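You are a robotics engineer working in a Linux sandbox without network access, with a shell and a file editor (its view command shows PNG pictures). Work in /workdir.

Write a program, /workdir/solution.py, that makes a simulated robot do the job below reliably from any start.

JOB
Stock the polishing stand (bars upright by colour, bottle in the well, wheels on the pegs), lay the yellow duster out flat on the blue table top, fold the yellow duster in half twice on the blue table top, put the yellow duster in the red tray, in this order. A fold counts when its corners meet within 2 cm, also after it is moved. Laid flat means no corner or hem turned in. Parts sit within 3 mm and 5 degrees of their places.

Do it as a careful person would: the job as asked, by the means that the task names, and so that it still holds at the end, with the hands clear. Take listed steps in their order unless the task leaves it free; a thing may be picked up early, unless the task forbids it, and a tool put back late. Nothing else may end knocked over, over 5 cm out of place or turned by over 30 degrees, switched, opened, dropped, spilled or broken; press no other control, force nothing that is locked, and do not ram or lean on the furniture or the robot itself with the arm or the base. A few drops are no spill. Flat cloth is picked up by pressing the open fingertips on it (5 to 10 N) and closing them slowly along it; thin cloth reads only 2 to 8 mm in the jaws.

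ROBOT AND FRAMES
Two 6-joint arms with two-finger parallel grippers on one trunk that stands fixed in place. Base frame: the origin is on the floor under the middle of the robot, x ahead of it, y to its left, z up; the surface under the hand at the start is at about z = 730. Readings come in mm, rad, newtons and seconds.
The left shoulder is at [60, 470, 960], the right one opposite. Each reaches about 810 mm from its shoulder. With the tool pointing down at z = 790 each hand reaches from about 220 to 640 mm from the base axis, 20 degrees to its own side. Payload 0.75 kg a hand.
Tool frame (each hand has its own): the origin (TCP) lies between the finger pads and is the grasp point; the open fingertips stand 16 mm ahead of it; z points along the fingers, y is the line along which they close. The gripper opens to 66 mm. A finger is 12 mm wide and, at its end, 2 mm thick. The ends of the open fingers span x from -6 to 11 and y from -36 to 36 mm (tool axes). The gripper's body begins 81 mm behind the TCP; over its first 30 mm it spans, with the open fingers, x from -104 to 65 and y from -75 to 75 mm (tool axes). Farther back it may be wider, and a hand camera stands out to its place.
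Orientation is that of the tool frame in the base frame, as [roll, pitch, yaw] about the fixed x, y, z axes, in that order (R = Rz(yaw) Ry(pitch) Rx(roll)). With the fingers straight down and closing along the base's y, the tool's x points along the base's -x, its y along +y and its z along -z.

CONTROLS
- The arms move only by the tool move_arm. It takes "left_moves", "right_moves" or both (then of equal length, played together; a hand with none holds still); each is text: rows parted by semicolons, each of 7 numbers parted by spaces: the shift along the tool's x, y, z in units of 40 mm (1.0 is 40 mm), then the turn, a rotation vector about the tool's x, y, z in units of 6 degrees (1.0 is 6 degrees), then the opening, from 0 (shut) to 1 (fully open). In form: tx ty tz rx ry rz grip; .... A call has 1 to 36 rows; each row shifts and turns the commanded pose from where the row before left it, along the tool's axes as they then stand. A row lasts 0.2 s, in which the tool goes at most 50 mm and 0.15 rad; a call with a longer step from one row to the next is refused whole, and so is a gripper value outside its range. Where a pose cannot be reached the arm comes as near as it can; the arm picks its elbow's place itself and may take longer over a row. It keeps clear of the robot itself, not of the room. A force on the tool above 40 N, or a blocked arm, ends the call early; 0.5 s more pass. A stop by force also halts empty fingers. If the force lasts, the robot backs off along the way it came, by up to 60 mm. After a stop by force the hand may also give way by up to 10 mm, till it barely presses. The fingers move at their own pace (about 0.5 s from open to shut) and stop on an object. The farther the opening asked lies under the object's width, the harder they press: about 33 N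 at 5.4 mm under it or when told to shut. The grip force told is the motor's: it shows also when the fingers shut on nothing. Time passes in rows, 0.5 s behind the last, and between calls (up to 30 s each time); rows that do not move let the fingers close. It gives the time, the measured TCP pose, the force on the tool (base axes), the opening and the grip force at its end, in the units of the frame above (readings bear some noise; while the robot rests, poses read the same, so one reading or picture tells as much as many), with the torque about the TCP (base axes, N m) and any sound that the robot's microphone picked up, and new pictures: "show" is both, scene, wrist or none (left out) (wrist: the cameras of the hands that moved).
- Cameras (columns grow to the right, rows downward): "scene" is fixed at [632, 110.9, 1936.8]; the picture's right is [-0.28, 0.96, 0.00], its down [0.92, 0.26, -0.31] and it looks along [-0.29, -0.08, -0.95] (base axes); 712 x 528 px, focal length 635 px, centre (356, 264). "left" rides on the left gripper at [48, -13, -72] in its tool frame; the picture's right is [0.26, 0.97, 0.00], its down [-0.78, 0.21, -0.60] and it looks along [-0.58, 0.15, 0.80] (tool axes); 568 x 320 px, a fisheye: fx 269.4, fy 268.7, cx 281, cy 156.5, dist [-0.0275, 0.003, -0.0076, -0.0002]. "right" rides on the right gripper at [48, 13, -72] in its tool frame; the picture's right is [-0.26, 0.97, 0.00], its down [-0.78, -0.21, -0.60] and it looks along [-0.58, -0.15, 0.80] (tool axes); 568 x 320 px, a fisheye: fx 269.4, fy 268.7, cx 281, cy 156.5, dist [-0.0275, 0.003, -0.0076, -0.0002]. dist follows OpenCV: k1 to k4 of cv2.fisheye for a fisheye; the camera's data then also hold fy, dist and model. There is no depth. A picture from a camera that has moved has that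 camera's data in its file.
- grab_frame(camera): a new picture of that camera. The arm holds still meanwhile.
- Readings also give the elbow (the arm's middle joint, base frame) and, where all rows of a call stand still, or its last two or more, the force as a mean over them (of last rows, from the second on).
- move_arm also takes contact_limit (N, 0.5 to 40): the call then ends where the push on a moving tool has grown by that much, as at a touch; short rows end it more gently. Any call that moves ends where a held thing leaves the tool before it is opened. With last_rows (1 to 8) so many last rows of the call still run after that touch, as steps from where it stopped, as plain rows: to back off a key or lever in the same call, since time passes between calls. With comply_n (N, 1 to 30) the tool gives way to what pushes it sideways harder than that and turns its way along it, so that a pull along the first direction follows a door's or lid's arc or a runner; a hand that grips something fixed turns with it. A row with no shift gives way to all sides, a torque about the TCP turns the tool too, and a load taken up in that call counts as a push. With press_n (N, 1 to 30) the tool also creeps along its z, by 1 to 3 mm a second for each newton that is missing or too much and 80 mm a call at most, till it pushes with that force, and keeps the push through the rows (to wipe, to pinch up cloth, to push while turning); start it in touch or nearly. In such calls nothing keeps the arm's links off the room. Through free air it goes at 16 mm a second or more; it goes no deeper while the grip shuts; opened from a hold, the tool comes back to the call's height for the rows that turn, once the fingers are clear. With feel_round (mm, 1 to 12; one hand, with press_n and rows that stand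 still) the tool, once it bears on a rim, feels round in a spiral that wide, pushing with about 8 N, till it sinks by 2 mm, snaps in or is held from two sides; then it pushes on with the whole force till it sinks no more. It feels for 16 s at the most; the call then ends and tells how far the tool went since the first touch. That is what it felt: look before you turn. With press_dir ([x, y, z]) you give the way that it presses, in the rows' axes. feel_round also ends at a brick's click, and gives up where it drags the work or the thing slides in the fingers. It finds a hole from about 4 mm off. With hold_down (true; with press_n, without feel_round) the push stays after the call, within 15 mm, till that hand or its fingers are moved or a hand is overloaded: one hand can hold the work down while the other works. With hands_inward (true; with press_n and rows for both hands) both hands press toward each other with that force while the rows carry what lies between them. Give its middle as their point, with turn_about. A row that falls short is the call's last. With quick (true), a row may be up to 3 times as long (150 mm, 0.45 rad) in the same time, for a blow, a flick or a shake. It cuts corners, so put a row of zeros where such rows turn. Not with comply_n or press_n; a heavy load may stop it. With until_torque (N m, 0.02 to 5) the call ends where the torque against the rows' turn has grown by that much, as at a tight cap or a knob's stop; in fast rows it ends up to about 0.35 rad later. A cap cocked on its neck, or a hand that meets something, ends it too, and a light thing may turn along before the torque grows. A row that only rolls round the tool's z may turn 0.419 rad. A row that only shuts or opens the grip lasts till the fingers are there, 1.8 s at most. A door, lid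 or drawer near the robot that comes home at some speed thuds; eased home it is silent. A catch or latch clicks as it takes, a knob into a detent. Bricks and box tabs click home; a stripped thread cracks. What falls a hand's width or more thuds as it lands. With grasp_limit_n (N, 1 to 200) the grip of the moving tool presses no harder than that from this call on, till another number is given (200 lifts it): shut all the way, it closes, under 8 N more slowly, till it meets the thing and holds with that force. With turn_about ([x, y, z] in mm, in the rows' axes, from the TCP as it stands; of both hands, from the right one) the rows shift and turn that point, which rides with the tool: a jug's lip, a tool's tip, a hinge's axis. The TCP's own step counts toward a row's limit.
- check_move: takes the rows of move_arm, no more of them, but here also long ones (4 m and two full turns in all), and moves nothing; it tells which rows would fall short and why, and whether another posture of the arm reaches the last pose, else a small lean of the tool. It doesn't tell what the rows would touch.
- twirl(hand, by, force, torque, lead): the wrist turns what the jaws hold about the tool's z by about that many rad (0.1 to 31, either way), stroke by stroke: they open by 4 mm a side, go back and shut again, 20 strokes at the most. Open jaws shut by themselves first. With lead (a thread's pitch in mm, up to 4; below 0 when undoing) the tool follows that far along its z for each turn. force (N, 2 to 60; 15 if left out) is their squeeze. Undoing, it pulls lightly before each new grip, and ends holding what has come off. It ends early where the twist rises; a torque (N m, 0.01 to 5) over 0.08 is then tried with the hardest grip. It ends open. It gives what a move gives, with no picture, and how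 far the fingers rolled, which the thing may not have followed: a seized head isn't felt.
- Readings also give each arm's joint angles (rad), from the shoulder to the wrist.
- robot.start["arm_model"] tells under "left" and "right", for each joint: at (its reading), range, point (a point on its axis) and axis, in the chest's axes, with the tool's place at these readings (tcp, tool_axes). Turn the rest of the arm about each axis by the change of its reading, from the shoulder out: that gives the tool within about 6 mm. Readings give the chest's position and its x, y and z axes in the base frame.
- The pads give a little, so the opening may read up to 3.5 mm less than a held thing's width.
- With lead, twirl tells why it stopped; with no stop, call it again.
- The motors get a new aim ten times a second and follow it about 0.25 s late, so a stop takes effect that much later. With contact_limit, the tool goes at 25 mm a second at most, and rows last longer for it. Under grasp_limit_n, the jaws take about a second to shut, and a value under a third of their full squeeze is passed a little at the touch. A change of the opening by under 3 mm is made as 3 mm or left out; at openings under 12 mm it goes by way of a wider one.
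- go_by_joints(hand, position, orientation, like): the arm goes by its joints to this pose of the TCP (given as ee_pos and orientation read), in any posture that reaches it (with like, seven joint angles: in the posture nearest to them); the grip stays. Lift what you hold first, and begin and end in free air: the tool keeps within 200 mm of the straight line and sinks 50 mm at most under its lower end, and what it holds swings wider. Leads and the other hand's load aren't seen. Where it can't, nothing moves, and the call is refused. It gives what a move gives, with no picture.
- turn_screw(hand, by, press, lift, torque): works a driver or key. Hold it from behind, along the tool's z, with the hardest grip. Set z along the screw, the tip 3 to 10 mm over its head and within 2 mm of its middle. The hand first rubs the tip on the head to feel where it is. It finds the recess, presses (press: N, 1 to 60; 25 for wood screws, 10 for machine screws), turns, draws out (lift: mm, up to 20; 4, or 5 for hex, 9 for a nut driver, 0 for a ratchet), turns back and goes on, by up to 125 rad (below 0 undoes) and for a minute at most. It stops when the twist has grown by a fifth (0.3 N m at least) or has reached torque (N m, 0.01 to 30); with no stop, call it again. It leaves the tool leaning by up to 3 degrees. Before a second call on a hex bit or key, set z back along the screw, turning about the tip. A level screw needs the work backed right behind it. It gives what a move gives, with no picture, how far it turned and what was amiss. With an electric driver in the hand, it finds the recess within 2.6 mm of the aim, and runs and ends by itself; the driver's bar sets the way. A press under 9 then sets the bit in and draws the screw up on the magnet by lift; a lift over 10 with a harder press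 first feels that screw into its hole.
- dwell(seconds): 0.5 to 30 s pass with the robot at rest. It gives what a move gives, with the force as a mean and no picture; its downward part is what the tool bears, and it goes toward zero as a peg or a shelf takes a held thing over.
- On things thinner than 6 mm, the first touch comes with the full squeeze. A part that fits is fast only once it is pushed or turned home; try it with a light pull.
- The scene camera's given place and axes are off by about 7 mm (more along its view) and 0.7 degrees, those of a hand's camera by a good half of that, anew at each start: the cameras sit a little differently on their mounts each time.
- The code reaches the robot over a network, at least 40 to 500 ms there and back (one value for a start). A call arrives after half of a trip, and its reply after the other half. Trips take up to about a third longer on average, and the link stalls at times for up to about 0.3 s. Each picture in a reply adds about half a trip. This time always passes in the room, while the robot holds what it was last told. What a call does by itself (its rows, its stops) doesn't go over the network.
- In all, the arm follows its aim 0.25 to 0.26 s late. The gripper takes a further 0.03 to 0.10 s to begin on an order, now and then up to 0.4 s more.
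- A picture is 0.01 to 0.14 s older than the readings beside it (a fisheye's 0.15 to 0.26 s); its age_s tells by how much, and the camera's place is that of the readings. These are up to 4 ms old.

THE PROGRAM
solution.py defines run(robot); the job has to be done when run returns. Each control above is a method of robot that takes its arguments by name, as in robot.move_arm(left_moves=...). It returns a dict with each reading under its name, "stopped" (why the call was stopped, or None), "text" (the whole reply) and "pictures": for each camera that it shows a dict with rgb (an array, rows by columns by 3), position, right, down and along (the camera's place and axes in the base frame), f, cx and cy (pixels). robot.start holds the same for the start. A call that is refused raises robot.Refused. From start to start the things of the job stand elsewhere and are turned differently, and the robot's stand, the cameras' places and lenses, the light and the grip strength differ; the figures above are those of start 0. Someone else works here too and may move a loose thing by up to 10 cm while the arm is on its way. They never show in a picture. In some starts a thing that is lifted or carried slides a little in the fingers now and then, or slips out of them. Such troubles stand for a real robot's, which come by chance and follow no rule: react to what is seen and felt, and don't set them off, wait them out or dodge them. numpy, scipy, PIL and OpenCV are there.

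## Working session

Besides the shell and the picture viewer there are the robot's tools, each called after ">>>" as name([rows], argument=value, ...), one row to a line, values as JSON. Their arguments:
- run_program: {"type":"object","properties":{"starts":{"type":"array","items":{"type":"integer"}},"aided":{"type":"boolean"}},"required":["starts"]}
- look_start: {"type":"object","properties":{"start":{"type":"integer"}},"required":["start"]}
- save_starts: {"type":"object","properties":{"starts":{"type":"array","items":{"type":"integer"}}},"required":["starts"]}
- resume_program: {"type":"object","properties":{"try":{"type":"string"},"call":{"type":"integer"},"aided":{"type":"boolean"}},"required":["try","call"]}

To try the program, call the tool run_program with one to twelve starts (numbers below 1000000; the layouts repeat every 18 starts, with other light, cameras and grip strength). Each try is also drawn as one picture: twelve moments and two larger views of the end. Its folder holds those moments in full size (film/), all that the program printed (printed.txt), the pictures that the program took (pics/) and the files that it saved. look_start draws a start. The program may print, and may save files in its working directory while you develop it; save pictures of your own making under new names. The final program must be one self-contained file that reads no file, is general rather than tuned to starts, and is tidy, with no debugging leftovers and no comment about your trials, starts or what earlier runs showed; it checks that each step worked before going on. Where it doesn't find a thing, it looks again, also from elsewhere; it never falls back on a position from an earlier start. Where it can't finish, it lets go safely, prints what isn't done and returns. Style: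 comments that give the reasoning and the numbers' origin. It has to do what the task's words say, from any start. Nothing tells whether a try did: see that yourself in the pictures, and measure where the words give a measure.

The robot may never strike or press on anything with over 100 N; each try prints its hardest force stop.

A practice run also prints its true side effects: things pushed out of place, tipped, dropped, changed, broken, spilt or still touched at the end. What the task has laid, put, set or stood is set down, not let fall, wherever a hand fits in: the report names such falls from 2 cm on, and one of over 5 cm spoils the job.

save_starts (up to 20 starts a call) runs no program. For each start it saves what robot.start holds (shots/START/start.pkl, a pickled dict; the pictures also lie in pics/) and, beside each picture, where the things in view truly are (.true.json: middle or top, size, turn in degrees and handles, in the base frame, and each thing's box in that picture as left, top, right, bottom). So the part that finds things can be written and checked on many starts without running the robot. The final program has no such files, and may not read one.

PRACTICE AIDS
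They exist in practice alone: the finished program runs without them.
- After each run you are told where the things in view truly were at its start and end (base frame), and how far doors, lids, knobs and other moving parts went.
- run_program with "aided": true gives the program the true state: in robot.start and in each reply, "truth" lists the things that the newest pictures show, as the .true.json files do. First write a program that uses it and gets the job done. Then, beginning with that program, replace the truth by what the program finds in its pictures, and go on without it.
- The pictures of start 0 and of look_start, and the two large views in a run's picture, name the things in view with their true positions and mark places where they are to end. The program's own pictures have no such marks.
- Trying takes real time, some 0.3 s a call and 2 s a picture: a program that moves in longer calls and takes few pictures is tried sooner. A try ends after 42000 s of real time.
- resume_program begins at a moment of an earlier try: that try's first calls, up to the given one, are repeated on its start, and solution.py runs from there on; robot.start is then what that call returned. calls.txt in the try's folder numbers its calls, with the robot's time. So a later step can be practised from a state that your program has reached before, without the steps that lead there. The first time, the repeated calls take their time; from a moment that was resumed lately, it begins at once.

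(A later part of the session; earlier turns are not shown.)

```bash
cd /workdir && cat src/20_vision.py
```

```text
# ---------------------------------------------------------------- cameras and edge fitting

class Lens:
    """Maps between a camera's own frame and its pixels (pinhole, or OpenCV's fisheye)."""

    def __init__(self, picture):
        self.focal = np.array([picture["f"], picture.get("fy", picture["f"])])
        self.centre = np.array([picture["cx"], picture["cy"]], float)
        self.dist = picture.get("dist")

    def stretch(self, angle):
        return np.polyval([*self.dist[::-1], 1.0], angle * angle)

    def pixels(self, X):
        if self.dist is None:
            return X[..., :2] / X[..., 2:] * self.focal + self.centre
        radius = np.hypot(X[..., 0], X[..., 1]) + 1e-9
        angle = np.minimum(np.arctan2(radius, X[..., 2]), 1.4)      # the model turns back beyond 80 degrees
        return X[..., :2] * (angle * self.stretch(angle) / radius)[..., None] * self.focal + self.centre

    def rays(self, pixels):
        m = (np.asarray(pixels, float) - self.centre) / self.focal
        if self.dist is None:
            return unit(np.concatenate([m, np.ones_like(m[..., :1])], -1))
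        radius = norm(m) + 1e-9
        angle = radius
        for _ in range(6):
            angle = radius / self.stretch(angle)
        return np.concatenate([m * (np.sin(angle) / radius)[..., None], np.cos(angle)[..., None]], -1)


def given_pose(picture):
    axes = np.array([picture["right"], picture["down"], picture["along"]], float).T
    return Pose(picture["position"], Rotation.from_matrix(axes).as_matrix())


class View:
    """A picture with its camera's pose; `clear` marks the pixels that nothing of the robot covers."""

    def __init__(self, picture, pose):
        self.picture, self.rgb = picture, np.asarray(picture["rgb"], np.float32)
        self.lens, self.pose = Lens(picture), pose
        self.clear = np.ones(self.rgb.shape[:2], bool)
        self.blur, self.blurred = None, None
        smooth = cv2.GaussianBlur(self.rgb, (0, 0), 0.7)
        logs = np.log(smooth + 4)
        self.light = smooth.mean(2)
        self.chroma = np.dstack([logs[..., 0] - logs[..., 1], logs[..., 2] - logs[..., 1]])

    def project(self, points, pose=None):
        pose = pose or self.pose
        return self.lens.pixels((np.asarray(points, float) - pose.p) @ pose.R)

    def lift(self, pixels, height):
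        """The points `height` over the table that show at these pixels."""
        rays = self.lens.rays(pixels) @ self.pose.R.T
        return self.pose.p + rays * (TABLE_Z + height - self.pose.p[2]) / np.minimum(rays[..., 2:], -1e-3)

    def spots(self, height=0.0):
        """The same for every pixel of the picture."""
        return self.lift(np.indices(self.clear.shape)[::-1].transpose(1, 2, 0), height)

    def colours(self, pixels, blur=0.6):
        if blur != self.blur:
            self.blur, self.blurred = blur, cv2.GaussianBlur(self.rgb, (0, 0), blur)
        where = [pixels[..., 1], pixels[..., 0]]
        return np.stack([map_coordinates(self.blurred[..., k], where, order=1, mode="nearest") for k in range(3)], -1)

    def shows(self, pixels, border=3):
        rows, columns = self.clear.shape
        x, y = np.rint(pixels[..., 0]).astype(int), np.rint(pixels[..., 1]).astype(int)
        inside = (x >= border) & (x < columns - border) & (y >= border) & (y < rows - border)
        return inside & self.clear[y.clip(0, rows - 1), x.clip(0, columns - 1)]

    def silhouette(self, points):
        """Mask of the convex body that the points span."""
        mask = np.zeros(self.clear.shape, np.uint8)
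        pixels = np.clip(self.project(points), -2000, 2000)
        cv2.fillConvexPoly(mask, cv2.convexHull(np.rint(pixels * 8).astype(np.int32)), 1, shift=3)
        return mask > 0

    def cover(self, points, margin=2):
        self.clear = self.clear & ~grown(self.silhouette(points), margin)

    def table_chroma(self, region):
        """The blue top is the commonest bluish thing in a region of the table: take that colour."""
        chroma = self.chroma[region & self.clear]
        bluish = chroma[:, 1] - chroma[:, 0]
        low, high = np.percentile(bluish, (60, 92))
        return np.median(chroma[(bluish >= low) & (bluish <= high)], 0)

    def painted(self, colour):
        """Mask of one colour. Its limits lie between the clusters of log(R/G) and log(B/G), taken
        against the blue top's own, which cancels the light's and the camera's cast."""
        u, v = (self.chroma - self.reference).transpose(2, 0, 1)
        if colour == "blue":
            mask = (v - u > 0.24) & (u < -0.1)
        elif colour == "green":
            mask = (u < -0.15) & (v < -0.3)
        elif colour == "brown":
            mask = (u > 0.42) & (u < 0.8) & (v < -0.55 * u) & (v > -1.25 * u)
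        elif colour == "red":
            mask = (u > 0.65) & (v > -0.55 * u)
        elif colour == "yellow":
            mask = (v < -0.55) & (u > 0.1) & (v < -1.5 * u)
        else:
            mask = (np.hypot(u - 0.19, v + 0.22) < 0.16)        # grey or white
        return mask & (self.light > 22) & self.clear


def grown(mask, pixels):
    """A mask widened by so many pixels, or narrowed if the number is negative."""
    disc = cv2.getStructuringElement(cv2.MORPH_ELLIPSE, (2 * abs(pixels) + 1,) * 2)
    return (cv2.dilate if pixels > 0 else cv2.erode)(mask.astype(np.uint8), disc) > 0


def blobs(mask, least):
    """Connected pieces of a mask with at least so many pixels, largest first."""
    count, labels, stats, _ = cv2.connectedComponentsWithStats(mask.astype(np.uint8))
    order = sorted(range(1, count), key=lambda k: -stats[k, cv2.CC_STAT_AREA])
    return [labels == k for k in order if stats[k, cv2.CC_STAT_AREA] >= least]


def mask_pixels(mask):
    return np.argwhere(mask)[:, ::-1].astype(float)


# An edge model is an array with one row per sample: point, direction across the edge, direction
# along it, and the mix of R, G, B that rises across it (all zero: any change of colour will do).
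RED, GREEN, BLUE = (1, 0, 0), (0, 1, 0), (0, 0, 1)
BLUISH, LIGHT, ANY = (-1.5, 0, 1.5), (0.4, 0.4, 0.4), (0, 0, 0)


def edge_line(a, b, across, mix, step=4.0):
    a, b = np.array(a, float), np.array(b, float)
    count = max(2, int(norm(b - a) / step))
    parts = (np.arange(count) + 1.0) / (count + 1)
    return np.c_[a + parts[:, None] * (b - a), np.tile([*across, *unit(b - a), *mix], (count, 1))]


def edge_box(x0, x1, y0, y1, z, mix, inward, step=4.0):
    """A level rectangle whose colour rises inward (1) or outward (-1)."""
    corners = np.array([(x0, y0, z), (x1, y0, z), (x1, y1, z), (x0, y1, z)], float)
    return np.vstack([edge_line(a, b, inward * np.cross(UP, unit(b - a)), mix, step)
                      for a, b in zip(corners, np.roll(corners, -1, 0))])


def ring(radius, z, count=32):
    angles = np.arange(count) * 2 * np.pi / count
    return np.c_[radius * np.cos(angles), radius * np.sin(angles), np.full(count, float(z))]


def edge_ring(centre, radius, mix, inward, count=32):
    out = ring(1.0, 0.0, count)
    return np.c_[centre + radius * out, -inward * out, np.cross(UP, out), np.tile(mix, (count, 1))]


def edge_pixels(view, seen_from, edges):
    """Pixels and unit normals of the edges for a camera at `seen_from` in the edges' own frame."""
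    pixels = view.project(edges[:, :3], seen_from)
    along = unit(view.project(edges[:, :3] + 0.1 * edges[:, 6:9], seen_from) - pixels)
    normals = np.c_[-along[:, 1], along[:, 0]]
    across = view.project(edges[:, :3] + 0.1 * edges[:, 3:6], seen_from) - pixels
    return pixels, normals * np.where(np.sum(normals * across, 1) < 0, -1, 1)[:, None]


class Matches:
    """For each edge sample, the nearest strong edge of the right kind within `reach` pixels."""

    def __init__(self, view, seen_from, edges, reach):
        pixels, normals = edge_pixels(view, seen_from, edges)
        shown = view.shows(pixels)
        edges, pixels, normals = edges[shown], pixels[shown], normals[shown]
        offsets = np.arange(-reach - 1, reach + 1.1, 0.5)
        colours = view.colours(pixels[:, None] + offsets[:, None] * normals[:, None], max(0.6, reach / 6))
        change, offsets = colours[:, 2:] - colours[:, :-2], offsets[1:-1]
        mixes = edges[:, None, 9:12]
        rise = np.where(mixes.any(-1), np.sum(change * mixes, -1), norm(change) / 1.5)
        peaks = (rise[:, 1:-1] >= rise[:, :-2]) & (rise[:, 1:-1] >= rise[:, 2:])
        best = np.argmax(peaks * rise[:, 1:-1] * np.exp(-0.5 * (offsets[1:-1] / reach) ** 2), 1) + 1
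        before, top, after = (rise[np.arange(len(rise)), best + k] for k in (-1, 0, 1))
        found = (top >= before) & (top >= after) & (top > 6 / max(1.0, reach / 5))   # 6 levels a pixel beat the grain
        shift = offsets[best] + 0.25 * (before - after) / np.minimum(before - 2 * top + after, -1e-6)
        self.view, self.sought = view, len(edges)
        self.points, self.normals = edges[found, :3], normals[found]
        self.pixels = (pixels + shift[:, None] * normals)[found]

    def misses(self, seen_from):
        return np.sum((self.view.project(self.points, seen_from) - self.pixels) * self.normals, 1)

    def hits(self, seen_from, within=0.9):
        return int(np.sum(np.abs(self.misses(seen_from)) < within))


def softened(misses, scale):
    """Residuals whose squares follow Cauchy's loss, so that wrong matches count little."""
    return scale * np.sign(misses) * np.sqrt(np.log1p((misses / scale) ** 2))


def fit_edges(view, edges, seen_from, spread, reaches=(8, 5, 3, 2)):
    """Fit numbers x, each about as large as `spread` says, until the edges lie on the picture's.

    seen_from(x) is the camera's pose in the edges' frame; `edges` may be a function of that pose.
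    Returns x, the count of samples that agree and the count that were in view.
    """
    spread = np.asarray(spread, float)
    x, matches = np.zeros(len(spread)), None
    for reach in reaches:
        matches = Matches(view, seen_from(x), edges(seen_from(x)) if callable(edges) else edges, reach)
        x = least_squares(lambda v: np.r_[softened(matches.misses(seen_from(v)), reach / 4), v / spread],
                          x, x_scale=spread, max_nfev=10).x
    return x, matches.hits(seen_from(x)), matches.sought


def edge_score(view, seen_from, edges, blur=2.0):
    """How well signed edges agree with the picture: a broad measure for coarse searches."""
    pixels, normals = edge_pixels(view, seen_from, edges)
    change = view.colours(pixels + 1.5 * blur * normals, blur) - view.colours(pixels - 1.5 * blur * normals, blur)
    return float(np.sum(np.tanh(np.sum(change * edges[:, 9:12], 1) / 40) * view.shows(pixels)))
```

```bash
cd /workdir/dev && cat > t64.py <<'EOF'
from off import *
import re
seen={}
for f in sorted(glob.glob('/workdir/runs/*_start*/v002.pkl')):
    seen[int(re.search(r'start(\d+)',f).group(1))]=f
for s,f in sorted(seen.items()):
    v=load(f)
    if v.name!='scene' or not v.truth: continue
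    T=[t for t in v.truth if t['name']=='blue table top'][0]['top']
    blue=blobs((norm(v.chroma-v.reference)<0.09)&v.clear,5000)
    spots=v.lift(mask_pixels(grown(blue[0],-2)),0)[:,:2]
    lo,hi=np.percentile(spots,(1,99),axis=0)
    l=[l for l in open(f[:-8]+'out.txt') if 'scene stand' in l]
    first=re.findall(r'\[ *([-\d.]+) +([-\d.]+) +730',l[0]) if l else None
    fs=sorted(glob.glob(f[:-8]+'v0[3-9]?.pkl')); g=pickle.load(open(fs[0],'rb'))['given'].get('table') if fs else None
    print(s,s%18,T[:2],'near %.0f far %.0f'%(lo[0]-T[0],hi[0]-T[0]),'first',first and round(float(first[-1][0])-T[0]),'final',None if g is None else np.round(g[:2]-T[:2]))
EOF
python3 t64.py
```

```text
0 0 [493.0, 80.0] near -228 far 234 first 1 final [-5. -1.]
1 1 [442.0, 30.0] near -239 far 225 first -5 final [2. 5.]
2 2 [442.0, 130.0] near -233 far 233 first 0 final [-3. -1.]
3 3 [492.0, 230.0] near -250 far 215 first -14 final [-4.  1.]
4 4 [493.0, 130.0] near -243 far 225 first -11 final [1. 0.]
5 5 [442.0, 30.0] near -232 far 231 first -3 final [-1.  4.]
6 6 [442.0, 130.0] near -231 far 234 first 6 final [ 8. -2.]
7 7 [393.0, 80.0] near -217 far 228 first 16 final [ 1. -0.]
8 8 [492.0, 180.0] near -222 far 245 first 4 final [-3.  0.]
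9 9 [442.0, 30.0] near -250 far 216 first -9 final [-4.  1.]
10 10 [442.0, 80.0] near -245 far 216 first -6 final [-1. -3.]
11 11 [442.0, 130.0] near -219 far 244 first 0 final [-13.  -4.]
12 12 [393.0, 30.0] near -208 far 240 first 22 final [7. 3.]
14 14 [493.0, 180.0] near -247 far 218 first -14 final [-4. -2.]
16 16 [442.0, 80.0] near -231 far 222 first -5 final [-2.  0.]
17 17 [493.0, 230.0] near -243 far 226 first -9 final [-1. -2.]
18 0 [493.0, 80.0] near -215 far 254 first 9 final [-4. -2.]
19 1 [442.0, 30.0] near -260 far 205 first -10 final [1. 4.]
20 2 [442.0, 130.0] near -227 far 238 first 2 final [-5. -1.]
21 3 [493.0, 230.0] near -232 far 232 first 1 final [-6.  3.]
22 4 [493.0, 130.0] near -237 far 231 first -8 final [1. 0.]
24 6 [442.0, 130.0] near -238 far 233 first -5 final [ 7. -3.]
25 7 [393.0, 80.0] near -207 far 248 first 18 final [ 2. -1.]
26 8 [492.0, 180.0] near -228 far 233 first 6 final [-4.  2.]
28 10 [442.0, 80.0] near -241 far 223 first 0 final [-1. -1.]
30 12 [392.0, 30.0] near -209 far 229 first 30 final [7. 4.]
32 14 [493.0, 180.0] near -241 far 229 first -1 final [-2. -3.]
35 17 [493.0, 230.0] near -247 far 219 first -11 final [1. 3.]
36 0 [493.0, 80.0] near -258 far 211 first -10 final [-5. -2.]
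37 1 [442.0, 30.0] near -233 far 232 first 1 final [1. 2.]
38 2 [442.0, 130.0] near -230 far 238 first 2 final [-3. -1.]
39 3 [493.0, 230.0] near -239 far 219 first -3 final [-5.  2.]
40 4 [493.0, 130.0] near -226 far 242 first 4 final [2. 1.]
41 5 [442.0, 30.0] near -241 far 222 first -4 final [1. 3.]
42 6 [442.0, 130.0] near -223 far 243 first 3 final [ 7. -4.]
43 7 [393.0, 80.0] near -197 far 248 first 26 final [25. -1.]
44 8 [493.0, 180.0] near -229 far 231 first -4 final [-5.  1.]
45 9 [442.0, 30.0] near -250 far 215 first -8 final [-3. -1.]
46 10 [442.0, 80.0] near -218 far 254 first 4 final [-2. -0.]
47 11 [442.0, 130.0] near -240 far 227 first -2 final [-0. -4.]
48 12 [392.0, 30.0] near -206 far 236 first 12 final [-5.  3.]
49 13 [442.0, 130.0] near -232 far 234 first 2 final [-5. -1.]
50 14 [493.0, 180.0] near -225 far 242 first 2 final [-4. -3.]
51 15 [442.0, 30.0] near -232 far 236 first 0 final [-1.  2.]
52 16 [442.0, 80.0] near -243 far 230 first -2 final [2. 1.]
53 17 [492.0, 230.0] near -237 far 220 first 0 final [ 1. -2.]
54 0 [492.0, 80.0] near -232 far 231 first -4 final [-6. -0.]
55 1 [442.0, 30.0] near -227 far 239 first -3 final [3. 2.]
56 2 [442.0, 130.0] near -235 far 232 first -5 final [-5. -1.]
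57 3 [493.0, 230.0] near -239 far 229 first -2 final [-5.  1.]
61 7 [393.0, 80.0] near -183 far 243 first 55 final [59. -2.]
62 8 [492.0, 180.0] near -222 far 233 first 0 final [-5.  0.]
```

```bash
cd /workdir/dev && cat > t64.py <<'EOF'
from off import *
import re
seen={}; out=[]
for f in sorted(glob.glob('/workdir/runs/*_start*/v002.pkl')):
    seen[int(re.search(r'start(\d+)',f).group(1))]=f
for s,f in sorted(seen.items()):
    for f in sorted(glob.glob(f[:-8]+'v0[2-9]?.pkl')):
        if pickle.load(open(f,'rb'))['name']=='scene': break
    v=load(f)
    if v.name!='scene' or not v.truth: continue
    T=[t for t in v.truth if t['name']=='blue table top'][0]['top']
    blue=blobs((norm(v.chroma-v.reference)<0.09)&v.clear,5000)
    spots=v.lift(mask_pixels(grown(blue[0],-2)),0)[:,:2]
    lo,hi=np.percentile(spots,(1,99),axis=0)
    out.append((s,round(hi[0]-T[0]),round((lo[1]+hi[1])/2-T[1]),round(v.d['given']['table'][2]/DEG,1)))
print(' '.join('%d:%d,%d,%.1f'%o for o in out))
EOF
python3 t64.py
```

```text
0:225,2,-0.3 1:237,3,0.5 2:233,0,-0.4 3:232,-8,0.2 4:235,-1,0.4 5:229,9,0.7 6:242,0,-0.4 7:231,2,-0.1 8:232,1,0.2 9:228,3,0.2 10:232,2,-0.2 12:225,8,0.6 14:230,-7,-0.2 16:223,3,-0.0 17:234,-1,0.3 18:232,-1,-0.3 19:229,7,0.3 20:230,2,-0.5 21:227,-3,0.3 22:234,2,0.3 24:243,-1,-0.3 25:232,-3,-0.0 26:226,3,0.4 28:224,0,-0.1 30:227,-4,0.4 32:231,-3,-0.4 35:234,-5,-0.4 36:229,0,-0.3 37:236,4,0.3 38:232,2,-0.4 39:219,2,0.2 40:237,1,0.2 41:230,4,0.6 42:241,-6,-0.4 43:234,0,0.2 44:225,4,0.4 45:229,3,0.3 46:232,3,0.4 47:231,-4,-0.2 48:212,2,1.1 49:228,3,0.0 50:228,-2,-0.2 51:235,4,0.1 52:238,2,0.3 53:224,-2,0.0 54:225,1,-0.2 55:238,5,0.3 56:231,1,-0.5 57:227,-8,0.3 61:232,1,0.2 62:225,-10,0.4
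```

```bash
cd /workdir && python3 - <<'EOF'
s=open('src/30_world.py').read()
old=s[s.index('    def find_table_and_stand'):s.index('        self.given["table"] = ')]
new='''    def blue_middle(self, view):
        """The table's middle by the blue in the scene camera's picture, good to 1 cm. The platform may hide the
        near edge, so the distance is taken from the far one, of which the last 9 mm don't show as blue."""
        blue = blobs((norm(view.chroma - view.reference) < 0.09) & view.clear, 5000)
        if not blue:
            return None
        low, high = np.percentile(view.lift(mask_pixels(grown(blue[0], -2)), 0), (1, 99), axis=0)
        return high[0] + 9 - TABLE_HALF[0], (low[1] + high[1]) / 2

    def find_table_and_stand(self, view):
        """First places of both in the scene camera's picture. True if they are found."""
        def best_of(edges, trials, blur):
            return max(trials, key=lambda t: edge_score(view, on_table(*t).inv() * view.pose, edges, blur))

        middle = self.blue_middle(view)
        if not middle:
            return False
        trials = itertools.product(middle[0] + np.arange(-10, 11, 10), middle[1] + np.arange(-100, 101, 10),
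                                   np.arange(-8, 9, 2) * DEG)
'''
s=s.replace(old,new)
s=s.replace('''        self.sightings = []             # their pictures take much memory
''','''        self.sightings = []             # their pictures take much memory
        off = (self.blue_middle(self.look()) or self.table.p)[0] - self.table.p[0]
        if abs(off) > 16:               # then the platform's edge was taken for the table's
            self.errors["table"][0] += off
''')
open('src/30_world.py','w').write(s)
EOF
./b.sh main_g && python3 -c "import ast;ast.parse(open('/workdir/solution.py').read())"; df -h /workdir | tail -1
```

```text
/dev/vda        252G  9.2G   72G  12% /
```

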